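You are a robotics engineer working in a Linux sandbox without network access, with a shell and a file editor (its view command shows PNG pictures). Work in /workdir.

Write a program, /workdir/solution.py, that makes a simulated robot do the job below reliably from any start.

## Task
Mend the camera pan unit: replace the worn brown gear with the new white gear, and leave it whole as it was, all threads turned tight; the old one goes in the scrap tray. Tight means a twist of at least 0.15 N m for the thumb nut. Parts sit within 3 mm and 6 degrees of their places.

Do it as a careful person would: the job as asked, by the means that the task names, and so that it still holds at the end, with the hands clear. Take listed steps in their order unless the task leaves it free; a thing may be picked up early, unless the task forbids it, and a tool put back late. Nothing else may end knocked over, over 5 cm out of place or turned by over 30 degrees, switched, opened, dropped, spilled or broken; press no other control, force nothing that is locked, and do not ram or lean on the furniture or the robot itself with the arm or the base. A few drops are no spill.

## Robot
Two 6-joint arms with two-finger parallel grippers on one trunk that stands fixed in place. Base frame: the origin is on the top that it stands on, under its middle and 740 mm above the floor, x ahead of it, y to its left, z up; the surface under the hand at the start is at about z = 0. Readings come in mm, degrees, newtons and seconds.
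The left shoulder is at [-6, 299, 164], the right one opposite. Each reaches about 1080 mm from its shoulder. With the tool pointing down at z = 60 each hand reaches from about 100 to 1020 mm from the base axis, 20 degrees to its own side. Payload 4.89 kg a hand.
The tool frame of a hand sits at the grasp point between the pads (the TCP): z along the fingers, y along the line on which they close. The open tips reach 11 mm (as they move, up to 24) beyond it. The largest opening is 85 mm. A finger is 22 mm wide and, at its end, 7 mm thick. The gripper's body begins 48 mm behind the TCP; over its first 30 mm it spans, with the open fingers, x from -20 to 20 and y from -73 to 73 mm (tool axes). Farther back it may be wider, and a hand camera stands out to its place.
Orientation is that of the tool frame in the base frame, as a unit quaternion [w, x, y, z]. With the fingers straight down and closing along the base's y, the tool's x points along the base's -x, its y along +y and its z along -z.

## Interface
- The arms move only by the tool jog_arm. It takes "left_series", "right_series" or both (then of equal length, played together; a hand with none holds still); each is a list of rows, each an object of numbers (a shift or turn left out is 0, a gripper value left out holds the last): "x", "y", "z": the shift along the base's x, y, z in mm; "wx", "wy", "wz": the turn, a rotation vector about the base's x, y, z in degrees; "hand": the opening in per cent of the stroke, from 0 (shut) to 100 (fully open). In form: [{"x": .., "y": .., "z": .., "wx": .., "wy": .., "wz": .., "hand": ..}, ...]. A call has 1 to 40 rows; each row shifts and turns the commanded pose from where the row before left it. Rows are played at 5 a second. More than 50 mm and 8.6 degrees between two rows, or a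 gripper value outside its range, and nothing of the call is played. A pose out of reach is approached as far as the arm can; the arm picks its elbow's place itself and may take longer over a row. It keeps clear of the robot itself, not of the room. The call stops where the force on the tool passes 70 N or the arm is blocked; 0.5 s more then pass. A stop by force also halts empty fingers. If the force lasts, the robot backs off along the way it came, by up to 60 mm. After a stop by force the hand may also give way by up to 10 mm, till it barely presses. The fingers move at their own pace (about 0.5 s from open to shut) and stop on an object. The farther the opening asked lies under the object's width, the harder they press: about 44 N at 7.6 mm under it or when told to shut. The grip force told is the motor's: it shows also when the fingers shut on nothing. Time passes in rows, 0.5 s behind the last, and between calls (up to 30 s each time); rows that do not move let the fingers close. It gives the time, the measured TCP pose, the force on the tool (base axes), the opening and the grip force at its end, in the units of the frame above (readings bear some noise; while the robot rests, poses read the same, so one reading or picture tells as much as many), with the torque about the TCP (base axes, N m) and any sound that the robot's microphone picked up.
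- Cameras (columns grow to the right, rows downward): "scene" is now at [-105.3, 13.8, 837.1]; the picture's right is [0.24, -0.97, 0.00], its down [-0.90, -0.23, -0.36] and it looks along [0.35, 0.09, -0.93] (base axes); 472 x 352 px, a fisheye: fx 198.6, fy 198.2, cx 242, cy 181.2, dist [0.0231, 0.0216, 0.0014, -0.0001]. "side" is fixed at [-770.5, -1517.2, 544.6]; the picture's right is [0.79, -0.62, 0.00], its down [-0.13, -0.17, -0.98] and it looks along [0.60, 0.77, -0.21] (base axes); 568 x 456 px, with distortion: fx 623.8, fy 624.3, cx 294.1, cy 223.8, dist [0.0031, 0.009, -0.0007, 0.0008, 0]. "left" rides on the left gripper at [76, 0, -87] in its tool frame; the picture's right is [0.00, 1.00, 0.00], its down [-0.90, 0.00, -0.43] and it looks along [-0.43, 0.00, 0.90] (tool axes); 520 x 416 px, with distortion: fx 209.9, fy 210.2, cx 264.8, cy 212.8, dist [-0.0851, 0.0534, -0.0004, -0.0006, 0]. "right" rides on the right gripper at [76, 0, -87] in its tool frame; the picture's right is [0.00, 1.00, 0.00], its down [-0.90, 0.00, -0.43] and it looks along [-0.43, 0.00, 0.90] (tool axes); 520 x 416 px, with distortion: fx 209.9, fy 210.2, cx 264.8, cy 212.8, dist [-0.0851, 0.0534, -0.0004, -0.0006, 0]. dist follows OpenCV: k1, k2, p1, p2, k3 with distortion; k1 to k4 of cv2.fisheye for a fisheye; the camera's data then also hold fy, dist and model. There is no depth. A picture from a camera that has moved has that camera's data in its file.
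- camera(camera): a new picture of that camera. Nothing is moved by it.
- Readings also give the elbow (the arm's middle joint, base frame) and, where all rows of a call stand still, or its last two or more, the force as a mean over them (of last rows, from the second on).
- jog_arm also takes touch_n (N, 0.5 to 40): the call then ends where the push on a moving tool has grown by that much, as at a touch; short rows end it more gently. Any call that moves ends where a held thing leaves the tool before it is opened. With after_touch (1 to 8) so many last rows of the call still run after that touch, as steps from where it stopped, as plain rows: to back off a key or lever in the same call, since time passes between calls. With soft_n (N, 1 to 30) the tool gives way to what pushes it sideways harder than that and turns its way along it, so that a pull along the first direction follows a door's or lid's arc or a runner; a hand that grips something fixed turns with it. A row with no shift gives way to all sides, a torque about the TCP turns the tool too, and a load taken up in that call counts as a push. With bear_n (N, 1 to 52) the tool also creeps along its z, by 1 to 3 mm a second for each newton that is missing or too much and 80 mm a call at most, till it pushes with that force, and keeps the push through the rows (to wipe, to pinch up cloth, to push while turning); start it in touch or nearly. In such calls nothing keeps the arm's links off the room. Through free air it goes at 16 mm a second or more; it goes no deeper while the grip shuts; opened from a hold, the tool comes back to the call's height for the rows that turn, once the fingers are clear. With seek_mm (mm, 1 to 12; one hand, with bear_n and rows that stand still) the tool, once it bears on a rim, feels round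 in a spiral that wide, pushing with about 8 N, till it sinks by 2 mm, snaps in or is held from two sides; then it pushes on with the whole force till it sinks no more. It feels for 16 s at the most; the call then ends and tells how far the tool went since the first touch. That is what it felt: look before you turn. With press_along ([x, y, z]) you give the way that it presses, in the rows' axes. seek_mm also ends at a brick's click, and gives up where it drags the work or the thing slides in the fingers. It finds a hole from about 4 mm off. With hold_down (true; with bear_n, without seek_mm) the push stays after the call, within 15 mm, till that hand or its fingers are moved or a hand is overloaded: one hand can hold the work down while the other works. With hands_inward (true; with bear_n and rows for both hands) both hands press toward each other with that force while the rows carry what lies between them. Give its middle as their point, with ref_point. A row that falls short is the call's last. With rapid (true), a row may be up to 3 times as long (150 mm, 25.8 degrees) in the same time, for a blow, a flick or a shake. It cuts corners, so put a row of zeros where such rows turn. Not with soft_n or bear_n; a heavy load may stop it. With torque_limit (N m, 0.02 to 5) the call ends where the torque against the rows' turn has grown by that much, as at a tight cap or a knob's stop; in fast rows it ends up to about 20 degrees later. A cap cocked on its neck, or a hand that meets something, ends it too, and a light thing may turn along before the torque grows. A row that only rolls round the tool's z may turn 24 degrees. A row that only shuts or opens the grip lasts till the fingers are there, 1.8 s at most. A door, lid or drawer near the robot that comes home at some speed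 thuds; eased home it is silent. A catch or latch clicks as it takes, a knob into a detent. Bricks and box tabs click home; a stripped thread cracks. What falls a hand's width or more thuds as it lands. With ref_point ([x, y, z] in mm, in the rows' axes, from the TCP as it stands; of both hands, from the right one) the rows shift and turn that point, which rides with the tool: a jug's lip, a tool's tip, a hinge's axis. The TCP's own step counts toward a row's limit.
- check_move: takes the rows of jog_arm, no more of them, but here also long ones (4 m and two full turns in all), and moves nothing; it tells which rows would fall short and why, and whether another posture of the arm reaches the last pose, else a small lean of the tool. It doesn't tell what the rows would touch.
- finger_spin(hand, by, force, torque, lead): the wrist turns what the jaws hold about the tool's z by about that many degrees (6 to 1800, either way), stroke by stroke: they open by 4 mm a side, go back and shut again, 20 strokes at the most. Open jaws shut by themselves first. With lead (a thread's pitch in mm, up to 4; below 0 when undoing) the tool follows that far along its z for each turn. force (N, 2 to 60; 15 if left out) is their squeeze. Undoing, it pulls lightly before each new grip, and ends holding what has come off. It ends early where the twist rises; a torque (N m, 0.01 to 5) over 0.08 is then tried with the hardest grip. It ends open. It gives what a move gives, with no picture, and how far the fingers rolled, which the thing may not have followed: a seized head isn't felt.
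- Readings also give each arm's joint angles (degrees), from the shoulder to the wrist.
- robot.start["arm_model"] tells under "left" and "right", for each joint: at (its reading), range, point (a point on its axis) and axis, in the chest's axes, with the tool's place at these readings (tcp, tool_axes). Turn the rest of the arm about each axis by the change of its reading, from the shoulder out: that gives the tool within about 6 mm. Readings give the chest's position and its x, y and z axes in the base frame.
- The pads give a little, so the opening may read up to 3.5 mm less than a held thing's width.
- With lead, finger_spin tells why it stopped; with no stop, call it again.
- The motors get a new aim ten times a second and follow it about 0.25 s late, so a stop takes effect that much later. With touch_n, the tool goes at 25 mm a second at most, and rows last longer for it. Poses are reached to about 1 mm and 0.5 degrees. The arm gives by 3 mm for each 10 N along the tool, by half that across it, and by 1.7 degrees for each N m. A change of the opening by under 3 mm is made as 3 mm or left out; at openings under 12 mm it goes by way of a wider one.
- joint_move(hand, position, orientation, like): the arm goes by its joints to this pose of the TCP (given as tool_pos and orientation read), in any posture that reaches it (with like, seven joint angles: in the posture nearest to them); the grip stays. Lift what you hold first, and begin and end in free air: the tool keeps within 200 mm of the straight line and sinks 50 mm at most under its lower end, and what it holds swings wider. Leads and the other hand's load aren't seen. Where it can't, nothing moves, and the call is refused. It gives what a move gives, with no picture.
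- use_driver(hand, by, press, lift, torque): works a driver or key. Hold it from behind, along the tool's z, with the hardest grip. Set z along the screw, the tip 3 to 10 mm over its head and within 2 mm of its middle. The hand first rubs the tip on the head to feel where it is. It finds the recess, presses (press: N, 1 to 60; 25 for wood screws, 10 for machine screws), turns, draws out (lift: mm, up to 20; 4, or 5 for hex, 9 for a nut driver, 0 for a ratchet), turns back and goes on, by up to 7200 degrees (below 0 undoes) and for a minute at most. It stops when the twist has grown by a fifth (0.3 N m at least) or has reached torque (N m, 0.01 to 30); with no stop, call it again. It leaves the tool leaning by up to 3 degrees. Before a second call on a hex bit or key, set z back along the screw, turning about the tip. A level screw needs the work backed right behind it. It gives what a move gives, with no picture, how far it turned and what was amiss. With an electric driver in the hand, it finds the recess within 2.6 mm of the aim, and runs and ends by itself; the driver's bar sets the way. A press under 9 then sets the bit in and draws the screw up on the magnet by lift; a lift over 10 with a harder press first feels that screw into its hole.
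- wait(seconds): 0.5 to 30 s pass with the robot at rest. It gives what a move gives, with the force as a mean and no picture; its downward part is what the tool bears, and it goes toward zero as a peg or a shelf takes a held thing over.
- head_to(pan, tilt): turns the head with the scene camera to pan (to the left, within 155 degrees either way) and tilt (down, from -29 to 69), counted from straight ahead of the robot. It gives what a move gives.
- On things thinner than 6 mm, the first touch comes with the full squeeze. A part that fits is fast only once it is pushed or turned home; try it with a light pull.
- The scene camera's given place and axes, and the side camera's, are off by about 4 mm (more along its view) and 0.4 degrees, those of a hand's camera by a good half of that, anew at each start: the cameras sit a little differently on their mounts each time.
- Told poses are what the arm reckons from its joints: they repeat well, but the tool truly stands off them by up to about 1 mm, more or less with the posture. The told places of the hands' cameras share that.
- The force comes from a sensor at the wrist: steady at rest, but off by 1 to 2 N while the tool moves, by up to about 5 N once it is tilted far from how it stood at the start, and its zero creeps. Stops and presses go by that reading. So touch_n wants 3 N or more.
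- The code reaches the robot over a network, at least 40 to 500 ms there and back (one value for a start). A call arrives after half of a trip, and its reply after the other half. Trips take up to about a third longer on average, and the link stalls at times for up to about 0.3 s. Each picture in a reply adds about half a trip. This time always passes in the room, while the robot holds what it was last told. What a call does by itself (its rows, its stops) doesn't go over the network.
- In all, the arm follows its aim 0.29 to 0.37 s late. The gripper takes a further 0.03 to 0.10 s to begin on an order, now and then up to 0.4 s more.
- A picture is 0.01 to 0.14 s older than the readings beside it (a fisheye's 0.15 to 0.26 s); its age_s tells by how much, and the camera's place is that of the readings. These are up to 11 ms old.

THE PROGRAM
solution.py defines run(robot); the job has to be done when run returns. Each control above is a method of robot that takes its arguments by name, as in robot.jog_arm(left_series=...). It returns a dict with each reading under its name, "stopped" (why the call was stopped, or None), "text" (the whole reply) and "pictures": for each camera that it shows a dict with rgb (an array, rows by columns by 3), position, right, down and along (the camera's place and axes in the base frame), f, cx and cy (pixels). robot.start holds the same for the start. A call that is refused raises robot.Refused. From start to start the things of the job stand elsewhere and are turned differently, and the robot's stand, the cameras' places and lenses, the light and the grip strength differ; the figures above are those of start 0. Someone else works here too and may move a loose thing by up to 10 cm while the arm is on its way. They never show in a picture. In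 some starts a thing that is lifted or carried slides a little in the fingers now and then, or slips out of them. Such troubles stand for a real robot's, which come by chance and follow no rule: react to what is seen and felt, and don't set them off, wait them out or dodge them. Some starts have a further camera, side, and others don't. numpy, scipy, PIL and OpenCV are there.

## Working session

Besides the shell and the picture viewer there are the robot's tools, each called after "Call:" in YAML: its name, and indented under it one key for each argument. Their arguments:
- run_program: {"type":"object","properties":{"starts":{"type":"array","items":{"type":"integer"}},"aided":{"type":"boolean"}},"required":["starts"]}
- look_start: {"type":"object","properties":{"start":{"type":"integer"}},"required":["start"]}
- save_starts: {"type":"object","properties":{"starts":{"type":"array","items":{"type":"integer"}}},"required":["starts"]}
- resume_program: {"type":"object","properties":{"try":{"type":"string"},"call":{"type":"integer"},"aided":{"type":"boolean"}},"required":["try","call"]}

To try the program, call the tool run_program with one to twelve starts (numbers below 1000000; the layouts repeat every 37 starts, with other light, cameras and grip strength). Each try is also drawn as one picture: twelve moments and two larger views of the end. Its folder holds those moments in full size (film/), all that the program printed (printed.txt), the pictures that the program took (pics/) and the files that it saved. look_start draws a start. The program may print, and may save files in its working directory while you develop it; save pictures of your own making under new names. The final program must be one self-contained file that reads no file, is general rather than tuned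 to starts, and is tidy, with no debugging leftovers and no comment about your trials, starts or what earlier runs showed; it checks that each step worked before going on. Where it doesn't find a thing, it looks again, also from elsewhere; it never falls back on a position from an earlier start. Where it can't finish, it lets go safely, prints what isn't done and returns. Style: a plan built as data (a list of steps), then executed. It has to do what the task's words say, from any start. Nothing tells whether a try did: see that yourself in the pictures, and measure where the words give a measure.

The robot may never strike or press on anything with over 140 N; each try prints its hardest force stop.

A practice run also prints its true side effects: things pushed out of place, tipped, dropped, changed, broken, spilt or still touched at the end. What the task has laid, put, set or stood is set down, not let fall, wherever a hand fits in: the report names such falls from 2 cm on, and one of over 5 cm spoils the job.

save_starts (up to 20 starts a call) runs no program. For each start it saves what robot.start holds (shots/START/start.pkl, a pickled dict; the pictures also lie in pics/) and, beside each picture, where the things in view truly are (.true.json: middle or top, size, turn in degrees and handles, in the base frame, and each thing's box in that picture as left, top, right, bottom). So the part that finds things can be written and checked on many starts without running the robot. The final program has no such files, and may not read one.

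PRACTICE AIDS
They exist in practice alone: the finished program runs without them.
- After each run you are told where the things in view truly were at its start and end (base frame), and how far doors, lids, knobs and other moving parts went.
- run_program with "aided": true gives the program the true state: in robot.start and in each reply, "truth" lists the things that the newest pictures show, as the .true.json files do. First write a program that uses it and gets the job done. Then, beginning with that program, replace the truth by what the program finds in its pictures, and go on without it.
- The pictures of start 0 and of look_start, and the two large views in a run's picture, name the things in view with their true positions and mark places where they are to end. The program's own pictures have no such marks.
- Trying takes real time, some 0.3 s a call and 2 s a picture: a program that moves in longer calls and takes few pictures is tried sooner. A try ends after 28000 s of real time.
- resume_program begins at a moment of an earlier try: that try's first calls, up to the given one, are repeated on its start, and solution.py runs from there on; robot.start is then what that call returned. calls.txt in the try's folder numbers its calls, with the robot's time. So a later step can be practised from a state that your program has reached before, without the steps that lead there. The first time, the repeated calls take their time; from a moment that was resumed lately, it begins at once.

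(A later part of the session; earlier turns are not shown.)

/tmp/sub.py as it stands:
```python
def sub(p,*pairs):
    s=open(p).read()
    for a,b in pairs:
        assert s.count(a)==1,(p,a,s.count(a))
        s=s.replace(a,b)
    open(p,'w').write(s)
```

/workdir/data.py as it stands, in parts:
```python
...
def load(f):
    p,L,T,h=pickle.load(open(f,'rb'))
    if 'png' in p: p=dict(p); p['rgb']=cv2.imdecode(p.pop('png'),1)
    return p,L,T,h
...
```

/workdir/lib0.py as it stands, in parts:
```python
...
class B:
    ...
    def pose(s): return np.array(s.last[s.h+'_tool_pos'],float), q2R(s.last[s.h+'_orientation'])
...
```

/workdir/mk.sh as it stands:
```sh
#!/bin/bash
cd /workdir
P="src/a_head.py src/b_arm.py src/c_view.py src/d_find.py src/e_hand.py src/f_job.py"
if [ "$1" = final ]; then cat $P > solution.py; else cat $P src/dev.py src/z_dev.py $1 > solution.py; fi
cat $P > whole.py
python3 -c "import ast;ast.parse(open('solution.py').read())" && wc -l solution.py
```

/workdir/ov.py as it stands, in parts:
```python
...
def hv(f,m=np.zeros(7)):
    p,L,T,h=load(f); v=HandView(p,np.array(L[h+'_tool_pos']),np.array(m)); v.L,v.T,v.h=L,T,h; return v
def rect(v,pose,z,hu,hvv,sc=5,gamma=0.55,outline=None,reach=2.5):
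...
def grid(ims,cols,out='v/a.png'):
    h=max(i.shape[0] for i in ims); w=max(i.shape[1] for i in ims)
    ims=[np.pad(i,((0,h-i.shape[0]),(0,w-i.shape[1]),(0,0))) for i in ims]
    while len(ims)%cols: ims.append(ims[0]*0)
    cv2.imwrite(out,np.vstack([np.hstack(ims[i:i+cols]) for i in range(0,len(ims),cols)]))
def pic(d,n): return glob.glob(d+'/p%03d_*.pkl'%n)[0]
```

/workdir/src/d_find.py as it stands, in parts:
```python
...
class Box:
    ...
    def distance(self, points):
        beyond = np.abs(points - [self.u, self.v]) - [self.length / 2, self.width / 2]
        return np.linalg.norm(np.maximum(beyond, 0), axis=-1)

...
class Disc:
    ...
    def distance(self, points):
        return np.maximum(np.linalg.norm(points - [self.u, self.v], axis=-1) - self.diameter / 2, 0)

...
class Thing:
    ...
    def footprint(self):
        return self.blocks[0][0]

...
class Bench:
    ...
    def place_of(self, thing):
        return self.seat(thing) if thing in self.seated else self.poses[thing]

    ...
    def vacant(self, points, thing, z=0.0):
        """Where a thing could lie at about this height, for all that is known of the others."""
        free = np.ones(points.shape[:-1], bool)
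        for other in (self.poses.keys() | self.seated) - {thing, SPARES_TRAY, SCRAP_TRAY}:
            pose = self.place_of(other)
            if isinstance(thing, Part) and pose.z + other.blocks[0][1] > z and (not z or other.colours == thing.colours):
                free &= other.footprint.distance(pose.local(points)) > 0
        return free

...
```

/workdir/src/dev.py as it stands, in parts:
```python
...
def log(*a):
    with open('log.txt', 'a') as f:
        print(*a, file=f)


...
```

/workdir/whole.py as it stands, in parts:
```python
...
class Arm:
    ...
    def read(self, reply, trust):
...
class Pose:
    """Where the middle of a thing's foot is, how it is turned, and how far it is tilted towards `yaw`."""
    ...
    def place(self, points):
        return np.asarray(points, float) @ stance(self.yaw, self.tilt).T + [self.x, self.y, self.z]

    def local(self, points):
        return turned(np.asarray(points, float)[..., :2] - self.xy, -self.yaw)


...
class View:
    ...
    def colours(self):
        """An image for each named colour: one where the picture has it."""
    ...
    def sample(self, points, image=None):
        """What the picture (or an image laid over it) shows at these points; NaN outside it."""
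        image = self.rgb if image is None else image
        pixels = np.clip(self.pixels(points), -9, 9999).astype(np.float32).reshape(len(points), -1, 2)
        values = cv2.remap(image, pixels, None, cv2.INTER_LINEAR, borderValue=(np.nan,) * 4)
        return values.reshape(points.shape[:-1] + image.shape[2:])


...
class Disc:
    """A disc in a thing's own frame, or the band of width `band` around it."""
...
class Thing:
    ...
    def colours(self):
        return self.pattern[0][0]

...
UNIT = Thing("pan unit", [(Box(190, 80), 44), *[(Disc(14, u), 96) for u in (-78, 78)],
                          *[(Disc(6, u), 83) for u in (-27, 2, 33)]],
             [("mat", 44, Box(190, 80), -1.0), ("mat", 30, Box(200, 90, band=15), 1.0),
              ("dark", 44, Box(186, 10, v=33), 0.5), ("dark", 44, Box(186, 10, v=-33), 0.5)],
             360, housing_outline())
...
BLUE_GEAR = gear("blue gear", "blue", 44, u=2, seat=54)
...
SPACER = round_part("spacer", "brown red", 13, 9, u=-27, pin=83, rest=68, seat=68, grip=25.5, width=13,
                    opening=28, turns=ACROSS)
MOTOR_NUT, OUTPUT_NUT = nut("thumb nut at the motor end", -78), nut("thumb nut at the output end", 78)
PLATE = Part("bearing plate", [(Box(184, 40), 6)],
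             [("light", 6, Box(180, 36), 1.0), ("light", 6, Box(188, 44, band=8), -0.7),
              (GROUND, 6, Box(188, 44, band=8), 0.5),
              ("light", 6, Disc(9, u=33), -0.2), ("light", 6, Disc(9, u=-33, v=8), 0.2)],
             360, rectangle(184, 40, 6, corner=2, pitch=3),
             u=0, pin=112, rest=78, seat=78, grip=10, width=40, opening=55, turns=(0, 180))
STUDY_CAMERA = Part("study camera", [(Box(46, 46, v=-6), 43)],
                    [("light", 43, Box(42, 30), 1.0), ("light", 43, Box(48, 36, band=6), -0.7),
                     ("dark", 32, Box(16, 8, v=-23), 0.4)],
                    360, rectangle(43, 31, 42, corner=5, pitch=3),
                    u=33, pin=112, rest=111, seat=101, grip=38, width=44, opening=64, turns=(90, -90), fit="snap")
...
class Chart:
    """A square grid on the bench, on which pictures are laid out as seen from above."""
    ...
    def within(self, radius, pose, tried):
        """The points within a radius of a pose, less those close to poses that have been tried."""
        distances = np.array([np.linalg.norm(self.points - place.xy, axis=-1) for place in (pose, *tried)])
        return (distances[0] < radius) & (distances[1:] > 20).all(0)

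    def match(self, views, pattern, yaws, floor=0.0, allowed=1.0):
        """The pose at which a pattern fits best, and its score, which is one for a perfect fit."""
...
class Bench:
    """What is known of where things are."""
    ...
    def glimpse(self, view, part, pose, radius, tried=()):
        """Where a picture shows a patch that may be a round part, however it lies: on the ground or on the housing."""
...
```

```bash
cd /workdir && cat src/dev.py src/z_dev.py src/x_drop.py sub.py lg.sh; cat data.py; cat ov.py; ls runs/031*/ | head -60
```

```text
# ---- development only
import pickle as _pickle


def log(*a):
    with open('log.txt', 'a') as f:
        print(*a, file=f)


class Logged:
    """Wraps the robot: prints each call in short and saves each picture with readings and truth."""

    def __init__(self, robot):
        self._r, self.start, self.Refused = robot, robot.start, robot.Refused
        self.last, self.n, self.tag, self.truth, self.known = robot.start, 0, "", [], {}

    def _line(self, name, kw, o):
        side = kw.get("hand") or ("left" if "left_series" in kw else "right")
        skip = ("t:", "left_", "right_", "chest", "head", "left joints", "right joints")
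        ex = " | ".join(l for l in o["text"].split("\n") if not l.startswith(skip))
        ex = ex.replace("the force on the tool changed by as much as was asked; the commanded pose now lies on the row's line, as far along as the tool got", "TOUCH")
        ex = ex.replace("; the commanded pose is now the measured one", "")
        opt = {k: v for k, v in kw.items() if not k.endswith("series") and k != "hand"}
        q = o[side + "_orientation"]; R = Rotation.from_quat([q[1], q[2], q[3], q[0]]).as_matrix()
        log("  #%d %.0fs %s %s %s yaw %.1f F%s M%s w%.1f %s %s" % (self.n, o["t"], name, side[0], o[side + "_tool_pos"], np.degrees(np.arctan2(-R[1, 0], -R[0, 0])),
              o[side + "_wrist_force"], o[side + "_moment"], o[side + "_grip_width"], opt or "", ex))

    def __getattr__(self, name):
        def call(**kw):
            o = getattr(self._r, name)(**kw)
            self.n += 1
            if name == "camera":
                p = dict(o["pictures"][kw["camera"]]); p["png"] = cv2.imencode(".png", p.pop("rgb"))[1]
                self.truth = o.get("truth", [])
                for t in self.truth:
                    self.known[t["name"]] = t
                r = {k: v for k, v in self.last.items() if k not in ("pictures", "truth", "arm_model")}
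                _pickle.dump((p, r, self.truth, kw["camera"]), open("p%03d_%s.pkl" % (self.n, self.tag.replace(" ", "-")), "wb"))
                log("  #%d picture %s %s" % (self.n, kw["camera"], self.tag))
            elif name == "check_move":
                if "fall short" in o["text"]:
                    log("  #%d check: %s" % (self.n, o["text"][:140].replace("\n", " ")))
            else:
                self.last = o
                if name in ("jog_arm", "finger_spin"):
                    self._line(name[:4], kw, o)
            return o
        return call

    def tell(self, *names):
        for t in self.truth:
            if any(n in t["name"] for n in names):
                log("     T", t["name"], t.get("centre") or t.get("top"), t.get("yaw"), t.get("tilt"), t.get("foot_top_z"))


def _wrap(cls, name, show=lambda self, a, r: r):
    f = getattr(cls, name)
    @functools.wraps(f)
    def g(self, *a, **k):
        ns = " ".join(x.name for x in a if isinstance(x, Thing))
        if cls is Job:
            log("==", name, ns)
        rob = getattr(self, "robot", None)
        if rob is not None and name in ("find", "straddle", "fit", "calibrate", "survey"):
            rob.tag = name + "-" + ns
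        try:
            r = f(self, *a, **k)
        except Exception as e:
            log("  !!", name, ns, repr(e)[:200])
            if name == "find":
                rob.tell(ns.replace("new ", "").split(" at ")[0])
            raise
        if cls is not Job:
            log("   >", name, ns, show(self, a, r))
            if name == "find":
                rob.tell(*{"pan unit": ["housing"]}.get(ns, [ns.replace("new ", "").split(" at ")[0]]))
        return r
    setattr(cls, name, g)


def _p(p):
    return p and "(%.2f %.2f yaw %.2f z %.1f%s)" % (p.x, p.y, wrap(p.yaw), p.z, " tilt %.0f" % p.tilt if p.tilt else "")


for _n in ("survey", "take_off", "scrap", "put_on", "tighten", "withdraw", "recover", "take", "fit", "park", "find_room_for"):
    _wrap(Job, _n)
_wrap(Hand, "find", lambda s, a, r: _p(r))
_wrap(Hand, "straddle", lambda s, a, r: (float(r.turn), float(r.depth), float(r.lean)))
_wrap(Hand, "plate_shift")
_wrap(Hand, "calibrate", lambda s, a, r: (s.side, s.mount.round(2).tolist(), _p(s.bench.poses[UNIT])))
_wrap(Bench, "survey", lambda s, a, r: [(t.name, _p(p)) for t, p in s.poses.items()])
_fo, _match = fit_outline, Chart.match


def fit_outline(*a, **k):
    r = _fo(*a, **k); log("     outline", _p(r[0]), "share %.2f" % r[1]); return r


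def _m(self, *a, **k):
    r = _match(self, *a, **k); log("     match", _p(r[0]), "score %.2f" % r[1]); return r


_cs, _fb = colour_share, fit_body


def fit_body(views, part, near, allowed):
    r = _fb(views, part, near, allowed)
    log("     body", part.name, "near", _p(near), "->", _p(r), r and r.place([0, 0, part.height / 2]).round(1).tolist(), "unit", _p(JOB[0].bench.poses[UNIT]))
    return r


JOB = []
_init = Job.__init__


def _i(self, robot):
    _init(self, robot); JOB.append(self)


Job.__init__ = _i


def colour_share(*a):
    r = _cs(*a); log("     share", a[1], "%.2f" % r); return r


Chart.match = _m
PLAN = [(getattr(Job, s[0].__name__), *s[1:]) for s in PLAN]
_run = run


def run(robot):
    _run(Logged(robot))


# deliberate releases, to exercise the recovery
DROP = {"spacer": .5, "brass": .35, "blue": .45, "worn": .45, "new": .45, "thumb": .3, "study": 0, "bearing": 0}
ATTEMPTS = 9


class Dropper:
    def __init__(self, robot):
        self._r, self.start, self.Refused = robot, robot.start, robot.Refused
        self.rng = np.random.default_rng(int(robot.start["pictures"]["left"]["rgb"].sum()) % 100000)
        self.hold, self.count = None, None

    def __getattr__(self, name):
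        return getattr(self._r, name)

    def jog_arm(self, **kw):
        hand = JOB[0].hand
        key = "left_series" if "left_series" in kw else "right_series"
        if hand and hand.hold is not self.hold:
            self.hold = hand.hold
            self.count = None
            if self.hold and not self.hold.lean and self.rng.random() < DROP[self.hold.part.name.split()[0]]:
                self.count = self.rng.uniform(10, 330)
        if self.count is not None and len(kw) == 1:
            for k, row in enumerate(kw[key]):
                self.count -= np.linalg.norm([row["x"], row["y"], row["z"]])
                if self.count < 0:
                    self.count = None
                    rows = [dict(r) for r in kw[key][:k + 2]]
                    rows[k]["hand"] = (self.hold.width + 12) / .85
                    self._r.jog_arm(**{key: rows})
                    self._r.wait(seconds=2)
                    o = self._r.jog_arm(**{key: [dict(hand=0)]})
                    log("  DROP", self.hold.part.name, o[hand.side + "_tool_pos"], "row", {a: round(b) for a, b in row.items() if a in "xyz"})
                    for cam in ("scene", hand.side):
                        self._r.camera(camera=cam)
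                        self._r.tell(self.hold.part.name.replace("new ", "").split(" at ")[0])
                    return dict(o, stopped="the held thing left the tool")
        return self._r.jog_arm(**kw)


def run(robot):
    _run(Dropper(Logged(robot)))
def sub(p,*pairs):
    s=open(p).read()
    for a,b in pairs:
        assert s.count(a)==1,(p,a,s.count(a))
        s=s.replace(a,b)
    open(p,'w').write(s)
#!/bin/bash
# compact log view: lg.sh dir from-pattern nlines
grep -v "^  #[0-9]* picture" $1/log.txt | awk -v p="$2" 'index($0,p){f=1} f' | sed -e 's/stopped in row \([0-9]*\) ([a-z]* hand): /S\1 /; s/ M\[[^]]*\]//; s/jog_ //; s/hardest press of base[^|]*| stops so far: [0-9]*//; s/the commanded pose.*//' | cut -c1-${4:-190} | head -${3:-100}
import glob,pickle,cv2,numpy as np,os
def load(f):
    p,L,T,h=pickle.load(open(f,'rb'))
    if 'png' in p: p=dict(p); p['rgb']=cv2.imdecode(p.pop('png'),1)
    return p,L,T,h
SURVEY={int(d.split('start')[1]):d for d in sorted(glob.glob('runs/01[5-8]_start*'))}
def shots(d,tag): return sorted(glob.glob(d+'/p*_%s.pkl'%tag))
def known(d):
    K={}
    for f in sorted(glob.glob(d+'/p*.pkl'))[::-1]:
        for t in pickle.load(open(f,'rb'))[2]: K[t['name']]=t
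    return K
from whole import *
import whole
from data import *
np.set_printoptions(precision=2,suppress=True,linewidth=200,floatmode='fixed')
def hv(f,m=np.zeros(7)):
    p,L,T,h=load(f); v=HandView(p,np.array(L[h+'_tool_pos']),np.array(m)); v.L,v.T,v.h=L,T,h; return v
def rect(v,pose,z,hu,hvv,sc=5,gamma=0.55,outline=None,reach=2.5):
    U,V=np.meshgrid(np.arange(-hu,hu,1/sc),np.arange(hvv,-hvv,-1/sc))
    im=np.nan_to_num(v.sample(pose.place(np.stack([U,V,0*U+z],-1))))
    im=(255*(im/255)**gamma).astype(np.uint8)[...,::-1].copy()
    if outline is not None:
        for p in outline.outline: cv2.circle(im,(int((p[0]+hu)*sc),int((hvv-p[1])*sc)),1,(0,255,255),-1)
        pieces,rays=find_edges(v,outline,pose,reach)
        for p in pose.local(v.on_plane(rays,pieces[:,2]+pose.z)): cv2.circle(im,(int((p[0]+hu)*sc),int((hvv-p[1])*sc)),1,(0,0,255),-1)
    return im
def grid(ims,cols,out='v/a.png'):
    h=max(i.shape[0] for i in ims); w=max(i.shape[1] for i in ims)
    ims=[np.pad(i,((0,h-i.shape[0]),(0,w-i.shape[1]),(0,0))) for i in ims]
    while len(ims)%cols: ims.append(ims[0]*0)
    cv2.imwrite(out,np.vstack([np.hstack(ims[i:i+cols]) for i in range(0,len(ims),cols)]))
def pic(d,n): return glob.glob(d+'/p%03d_*.pkl'%n)[0]
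runs/031_start15/:
calls.txt
film
film.png
log.txt
p006_.pkl
p007_.pkl
p008_.pkl
p012_.pkl
p015_.pkl
p019_.pkl
p022_.pkl
p025_.pkl
p028_.pkl
p031_.pkl
p034_.pkl
p051_.pkl
p070_.pkl
p083_.pkl
p084_.pkl
p088_.pkl
p105_.pkl
p121_.pkl
p134_.pkl
p135_.pkl
p141_.pkl
pics
printed.txt
solution.py

runs/031_start19/:
calls.txt
film
film.png
log.txt
p006_.pkl
p007_.pkl
p008_.pkl
p012_.pkl
p015_.pkl
p019_.pkl
p022_.pkl
p025_.pkl
p028_.pkl
p031_.pkl
p048_.pkl
p067_.pkl
p082_.pkl
p083_.pkl
p088_.pkl
pics
printed.txt
solution.py

runs/031_start21/:
calls.txt
film
film.png
log.txt
p006_.pkl
```

```bash
cd /workdir && python3 - <<'E'
from sub import sub
sub('src/d_find.py',("""            pose = self.place_of(other)
            if isinstance(thing, Part) and pose.z + other.blocks[0][1] > z and (not z or other.colours == thing.colours):
                free &= other.footprint.distance(pose.local(points)) > 0
""","""            pose, alike = self.place_of(other), isinstance(other, Part) and other.colours == thing.colours
            if isinstance(thing, Part) and pose.z + other.blocks[0][1] > z and (alike or not z):
                free &= other.footprint.distance(pose.local(points)) > 0
"""))
E
./mk.sh src/x_drop.py; for d in runs/031_*; do echo $d; grep -A6 DROP $d/log.txt | grep -E "DROP|  T " | cut -c1-170; done; cat mock.py
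```

```text
1544 solution.py
runs/031_start15
  DROP thumb nut at the motor end [192.5, 111.7, 184.9] row {'x': 0, 'y': 0, 'z': 29}
     T thumb nut [193.0, 111.0, 98.0] -57.0 0 [89.0, 107.0]
     T thumb nut [153.0, -133.0, 9.0] 180.0 0 [0.0, 18.0]
     T thumb nut [193.0, 111.0, 98.0] -57.0 0 [89.0, 107.0]
     T thumb nut [153.0, -133.0, 9.0] 180.0 0 [0.0, 18.0]
  DROP spacer [340.6, 19.7, 113.4] row {'x': 0, 'y': 0, 'z': -36}
     T orange spacer [340.0, 20.0, 4.0] -150.0 0 [0.0, 9.0]
     T orange spacer [340.0, 20.0, 4.0] -150.0 0 [0.0, 9.0]
runs/031_start19
  DROP thumb nut at the motor end [169.5, 86.7, 185.4] row {'x': 8, 'y': -8, 'z': 0}
     T thumb nut [158.0, 103.0, 93.0] -79.0 0 [84.0, 102.0]
     T thumb nut [272.0, 28.0, 9.0] 120.0 0 [0.0, 18.0]
     T thumb nut [158.0, 103.0, 93.0] -79.0 0 [84.0, 102.0]
     T thumb nut [272.0, 28.0, 9.0] 120.0 0 [0.0, 18.0]
runs/031_start21
  DROP blue gear [279.3, -80.2, 98.3] row {'x': 0, 'y': 0, 'z': -44}
     T blue gear [280.0, -80.0, 11.0] 150.0 0 [0.0, 22.0]
     T blue gear [280.0, -80.0, 11.0] 150.0 0 [0.0, 22.0]
runs/031_start33
  DROP thumb nut at the motor end [230.1, 124.0, 185.3] row {'x': 0, 'y': 0, 'z': 29}
     T thumb nut [250.0, 97.0, 93.0] 122.0 180 [84.0, 102.0]
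     T thumb nut [73.0, 188.0, 9.0] 152.0 0 [0.0, 18.0]
     T thumb nut [250.0, 97.0, 93.0] 122.0 180 [84.0, 102.0]
     T thumb nut [73.0, 188.0, 9.0] 152.0 0 [0.0, 18.0]
runs/031_start4
  DROP thumb nut at the motor end [255.5, -52.7, 185.1] row {'x': 9, 'y': -44, 'z': 0}
     T thumb nut [238.0, 25.0, 93.0] 17.0 0 [84.0, 102.0]
     T thumb nut [347.0, -133.0, 9.0] -59.0 0 [0.0, 18.0]
     T thumb nut [238.0, 25.0, 93.0] 17.0 0 [84.0, 102.0]
     T thumb nut [347.0, -133.0, 9.0] -59.0 0 [0.0, 18.0]
runs/031_start9
  DROP thumb nut at the output end [272.8, -132.6, 50.7] row {'x': 0, 'y': 0, 'z': -45}
     T thumb nut [197.0, 103.0, 92.0] -112.0 0 [83.0, 101.0]
     T thumb nut [274.0, -133.0, 9.0] -118.0 0 [0.0, 18.0]
     T thumb nut [197.0, 103.0, 92.0] -112.0 0 [83.0, 101.0]
     T thumb nut [274.0, -133.0, 9.0] -118.0 0 [0.0, 18.0]
"""Planning test without the simulator: perfect arm, surveyed bench, no contact."""
import sys,whole
from ov import *
from multiprocessing import Pool
import io,contextlib
class Refused(Exception): pass
class Rob:
    Refused=Refused
    def __init__(s,d):
        s.d=d; s.P={}
        L=load(shots(d,'scene')[0])[1]
        s.start=dict(L,arm_model={"left": {"point": [[60, 420]]}, "right": {"point": [[60, -420]]}})
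        for h in('left','right'):
            q=L[h+'_orientation']; s.P[h]=[np.array(L[h+'_tool_pos'],float),Rotation.from_quat([*q[1:],q[0]]),85.]
        s.trace=[]; s.floor=-99; s.t=0
    def reply(s,stopped=None):
        o=dict(stopped=stopped,text='snap')
        for h,(p,R,w) in s.P.items():
            q=R.as_quat(); o.update({h+'_tool_pos':p.tolist(),h+'_orientation':[q[3],*q[:3]],h+'_wrist_force':[0,0,0],h+'_grip_width':w})
        return o
    def jog_arm(s,**k):
        h='left' if 'left_series' in k else 'right'; P=s.P[h]
        for r in k[h+'_series']:
            P[0]=P[0]+[r['x'],r['y'],r['z']]; P[1]=Rotation.from_rotvec([r['wx'],r['wy'],r['wz']],degrees=True)*P[1]
            if 'hand' in r: P[2]=r['hand']*.85
            s.t+=.2; s.watch(h,P)
        s.t+=.8
        return s.reply()
    def check_move(s,**k): return dict(text='')
    def head_to(s,**k): pass
    def finger_spin(s,**k): return s.reply('come off torque asked for')
    def camera(s,camera): return dict(pictures={camera:load(shots(s.d,{'scene':'scene','left':'idleL','right':'idleR'}[camera])[0])[0]})
def one(a):
    st,blind=a
    r=Rob(SURVEY[st]); K=known(SURVEY[st]); notes=[]; job=Job(r); r.job=job; worst={}
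    def watch(h,P):
        hand=job.hands[h=='right']
        if job.hand is not hand or P[0][2]>470: return
        M=P[1].as_matrix(); yaw=np.degrees(np.arctan2(-M[1,0],-M[0,0]))
        if not hand.spans(P[0]): worst['span']=worst.get('span',0)+1
        ign=[t for t in job.bench.seated]+[UNIT]+[t for t in job.bench.poses if isinstance(t,Part)] if P[0][2]<170 else []
        g=job.bench.room(hand.discs(P[0][None],np.array([yaw]),P[2],hand.hold if P[0][2]>170 else None),ign)[0]
        if g<worst.get('room',(99,))[0]: worst['room']=(round(g,1),P[0].round().tolist(),r.step)
    r.watch=watch
    def find(self,thing):
        pose=self.bench.poses[thing]
        self.look(thing,pose,TRAVEL-10 if thing is UNIT or thing.outline is None else 135.)
        return pose
    def grip(self,hold): r.P[self.side][2]=self.width=hold.width; self.hold=hold
    def feel(self,z,step=2): self.lift_to(z+6); return True
    Hand.find=find; Hand.grip=grip; Hand.feel_down=feel; Hand.feel_top=lambda s,p:s.rise(); Hand.plate_shift=lambda s:0.
    Hand.picture=lambda s:None
    u=K['pan unit housing']; U=Pose(*u['centre'][:2],u['yaw'])
    Bench.recognise=lambda s,v,t,p,r:U
    whole.fit_outline=lambda v,t,p,x=0:(p,1); whole.fit_mount=lambda vs,t,p:(notes.append('cal%d'%len(vs)),(np.zeros(7),p))[1]; whole.colour_share=lambda *a:1
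    use=Job.use; seq=[]
    out=io.StringIO()
    with contextlib.redirect_stdout(out):
        for step in PLAN:
            r.step=describe(step)
            for _ in range(ATTEMPTS):
                if attempt(job,*step): break
                any(attempt(job,Job.recover) for _ in range(3))
            else: print('FAILED',r.step); break
            if step[0] is Job.survey and blind: job.hands[blind=='r'].sighted=False
            if step==(Job.take_off,PLATE): notes.append('plate z%d d%d'%(job.bench.poses[PLATE].z,np.linalg.norm(job.bench.poses[PLATE].xy-U.xy)))
            seq.append(job.hand.side[0] if job.hand else '-')
    return '%2d %s %4.0fs %s %s\n%s'%(st,''.join(seq),r.t,' '.join(notes),worst,''.join('      '+l+'\n' for l in out.getvalue().splitlines()[:8]))
if __name__=='__main__':
    blind=sys.argv[1] if len(sys.argv)>1 and sys.argv[1] in 'lr' else ''
    S=[int(x) for x in sys.argv[1:] if x.isdigit()] or range(37)
    with Pool(2,maxtasksperchild=1) as p:
        for o in p.imap(one,[(s,blind) for s in S]): print(o.replace('np.float64',''),end='',flush=True)
```

View /workdir/start0/pics/000_left.png

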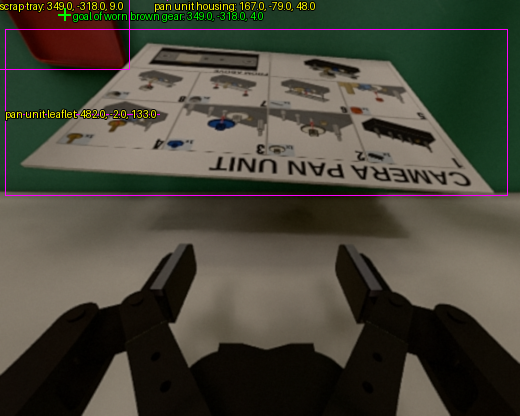

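```bash
cd /workdir && for s in 4 19 33; do ls runs/031_start$s | tail -8 | tr '\n' ' '; echo; done; python3 - <<'E'
from ov import *
ims=[]
for s in (4,19,33):
    d='runs/031_start%d'%s
    fs=sorted(glob.glob(d+'/p*.pkl'))[-2:]
    for f in fs:
        p,L,T,h=load(f); print(f,h,L.get(h+'_tool_pos'))
        ims.append((255*(p['rgb']/255)**.6).astype(np.uint8)[:260,:,::-1])
grid(ims,2)
E
```

```text
p051_.pkl p070_.pkl p085_.pkl p086_.pkl p091_.pkl pics printed.txt solution.py 
p048_.pkl p067_.pkl p082_.pkl p083_.pkl p088_.pkl pics printed.txt solution.py 
p070_.pkl p083_.pkl p084_.pkl p088_.pkl p098_.pkl pics printed.txt solution.py 
runs/031_start4/p086_.pkl left [255.5, -52.7, 185.1]
runs/031_start4/p091_.pkl left [242.1, 22.0, 135.4]
runs/031_start19/p083_.pkl right [169.5, 86.7, 185.4]
runs/031_start19/p088_.pkl right [101.2, 54.4, 135.0]
runs/031_start33/p088_.pkl right [196.1, 21.5, 175.1]
runs/031_start33/p098_.pkl right [167.9, 81.3, 135.2]
```

View /workdir/v/a.png

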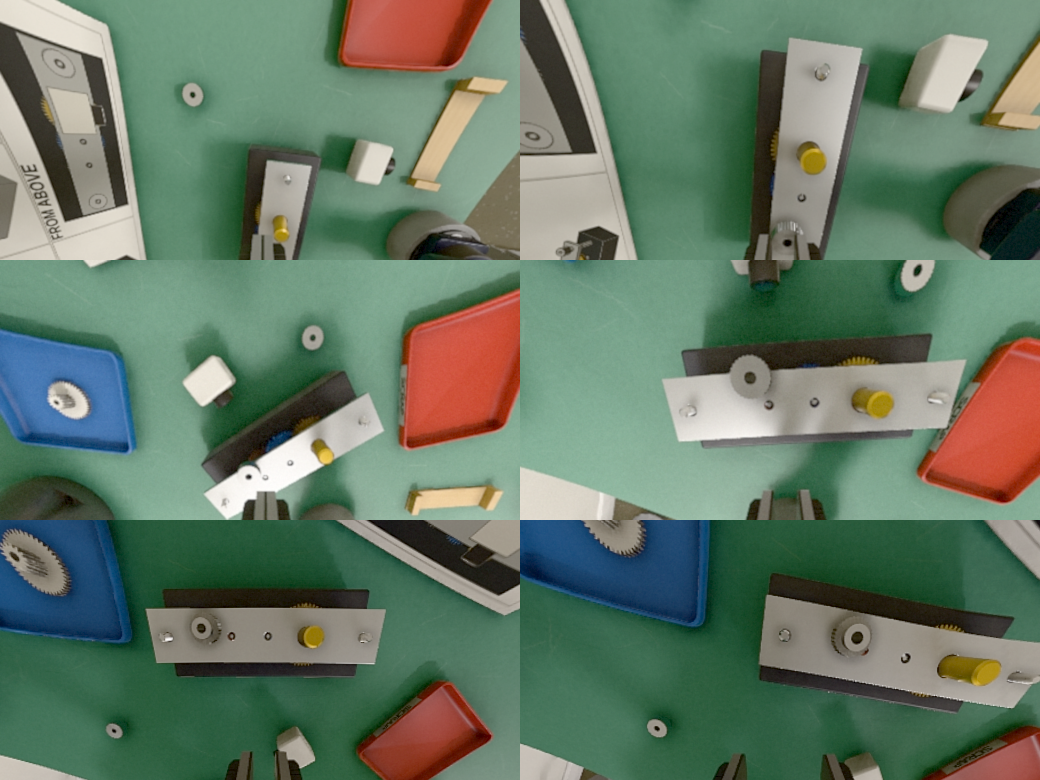

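```bash
cd /workdir && cat > t40.py <<'E'
from ov import *
import re
def mount(d):
    m=re.search(r"calibrate\s+\('(\w+)', (\[[^]]*\]), '\(([-\d.]+) ([-\d.]+) yaw ([-\d.]+)",open(d+'/log.txt').read())
    return np.array(eval(m[2])),Pose(*map(float,m.groups()[2:]))
if __name__=='__main__':
  ims=[]
  for s,ns in ((4,(86,91)),(19,(83,88)),(33,(84,88,98))):
    d='runs/031_start%d'%s; m,U=mount(d)
    for n in ns:
        v=hv(pic(d,n),m)
        t=[t for t in v.T if 'nut' in t['name'] and t['centre'][2]>50]
        ch=Chart(U.xy,100,.7)
        ok=PLATE.footprint.distance(U.local(ch.points))==0
        for nm,pat in (('a',[("dark",18,Disc(5),1.),("dark",18,Disc(9,band=5),-1.)]),):
            tried=[];out=[]
            for _ in range(3):
                p,sc=ch.match([v],pat,[0.],84.,ok&ch.within(200,U,tried)); tried.append(p); out.append((U.local(p.xy).round(1).tolist(),round(float(sc),2)))
            print(s,n,'truth',t and U.local(t[0]['centre']).round(1),out)
        a=rect(v,U,102,110,35,3); 
        UU,V=np.meshgrid(np.arange(-110,110,1/3),np.arange(35,-35,-1/3))
        b=np.nan_to_num(v.sample(U.place(np.stack([UU,V,0*UU+102],-1)),v.colours['dark']))
        ims+=[a,np.repeat((b*255).astype(np.uint8)[...,None],3,2)]
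  grid(ims,2)
  for s,part,ns in ((15,SPACER,(135,141)),(21,BLUE_GEAR,None),(9,OUTPUT_NUT,None)):
    d='runs/031_start%d'%s; m,U=mount(d)
    b=Bench(); b.poses[UNIT]=U; b.seated-={part,STUDY_CAMERA}
    for f in sorted(glob.glob(d+'/p*.pkl'))[-2:]:
        if load(f)[3]=='scene': continue
        v=hv(f,m); t=[t['centre'] for t in v.T if part.name.split(' at')[0] in t['name'] and t['centre'][2]<30]
        print(s,f,t,b.glimpse(v,part,Pose(*v.tool_pos[:2]),280))
E
python3 t40.py
```

```text
4 86 truth [-24.90   5.00] [([43.0, 4.5], 0.98), ([47.2, -19.6], 0.81), ([83.0, -19.6], 0.68)]
4 91 truth [-24.90   5.00] [([36.1, 5.6], 0.84), ([-3.2, -19.4], 0.84), ([76.7, -19.9], 0.83)]
19 83 truth [-34.50  14.90] [([32.8, 6.2], 0.8), ([-34.6, 14.0], 0.65), ([34.0, -15.2], 0.24)]
19 88 truth [-34.50  14.90] [([-33.7, 14.2], 0.99), ([0.6, -0.3], 0.91), ([83.9, -9.6], 0.77)]
33 84 truth [-45.40   4.90] [([19.0, 4.1], 0.9), ([-45.1, 2.9], 0.88), ([-92.0, 13.6], 0.22)]
33 88 truth [-45.40   4.90] [([-45.8, 4.8], 0.92), ([25.7, -1.4], 0.77), ([67.6, 19.8], 0.65)]
33 98 truth [-39.10   4.10] [([-38.3, 4.3], 0.91), ([16.7, -4.1], 0.77), ([38.1, 19.8], 0.72)]
15 runs/031_start15/p135_.pkl [[340.0, 20.0, 4.0]] Pose(x=np.float64(340.6), y=np.float64(19.7), yaw=0.0, z=0.0, tilt=0.0)
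15 runs/031_start15/p141_.pkl [[340.0, 20.0, 4.0]] Pose(x=np.float64(339.6166666666667), y=np.float64(19.38333333333334), yaw=0.0, z=0.0, tilt=0.0)
21 runs/031_start21/p152_.pkl [[280.0, -80.0, 11.0]] Pose(x=np.float64(279.3), y=np.float64(-80.2), yaw=0.0, z=0.0, tilt=0.0)
21 runs/031_start21/p158_.pkl [[280.0, -80.0, 11.0]] Pose(x=np.float64(280.0), y=np.float64(-80.83333333333334), yaw=0.0, z=0.0, tilt=0.0)
9 runs/031_start9/p064_.pkl [[274.0, -133.0, 9.0]] Pose(x=np.float64(410.3), y=np.float64(-116.1), yaw=0.0, z=0.0, tilt=0.0)
9 runs/031_start9/p070_.pkl [[274.0, -133.0, 9.0]] Pose(x=np.float64(273.3), y=np.float64(-132.8), yaw=0.0, z=0.0, tilt=0.0)
```

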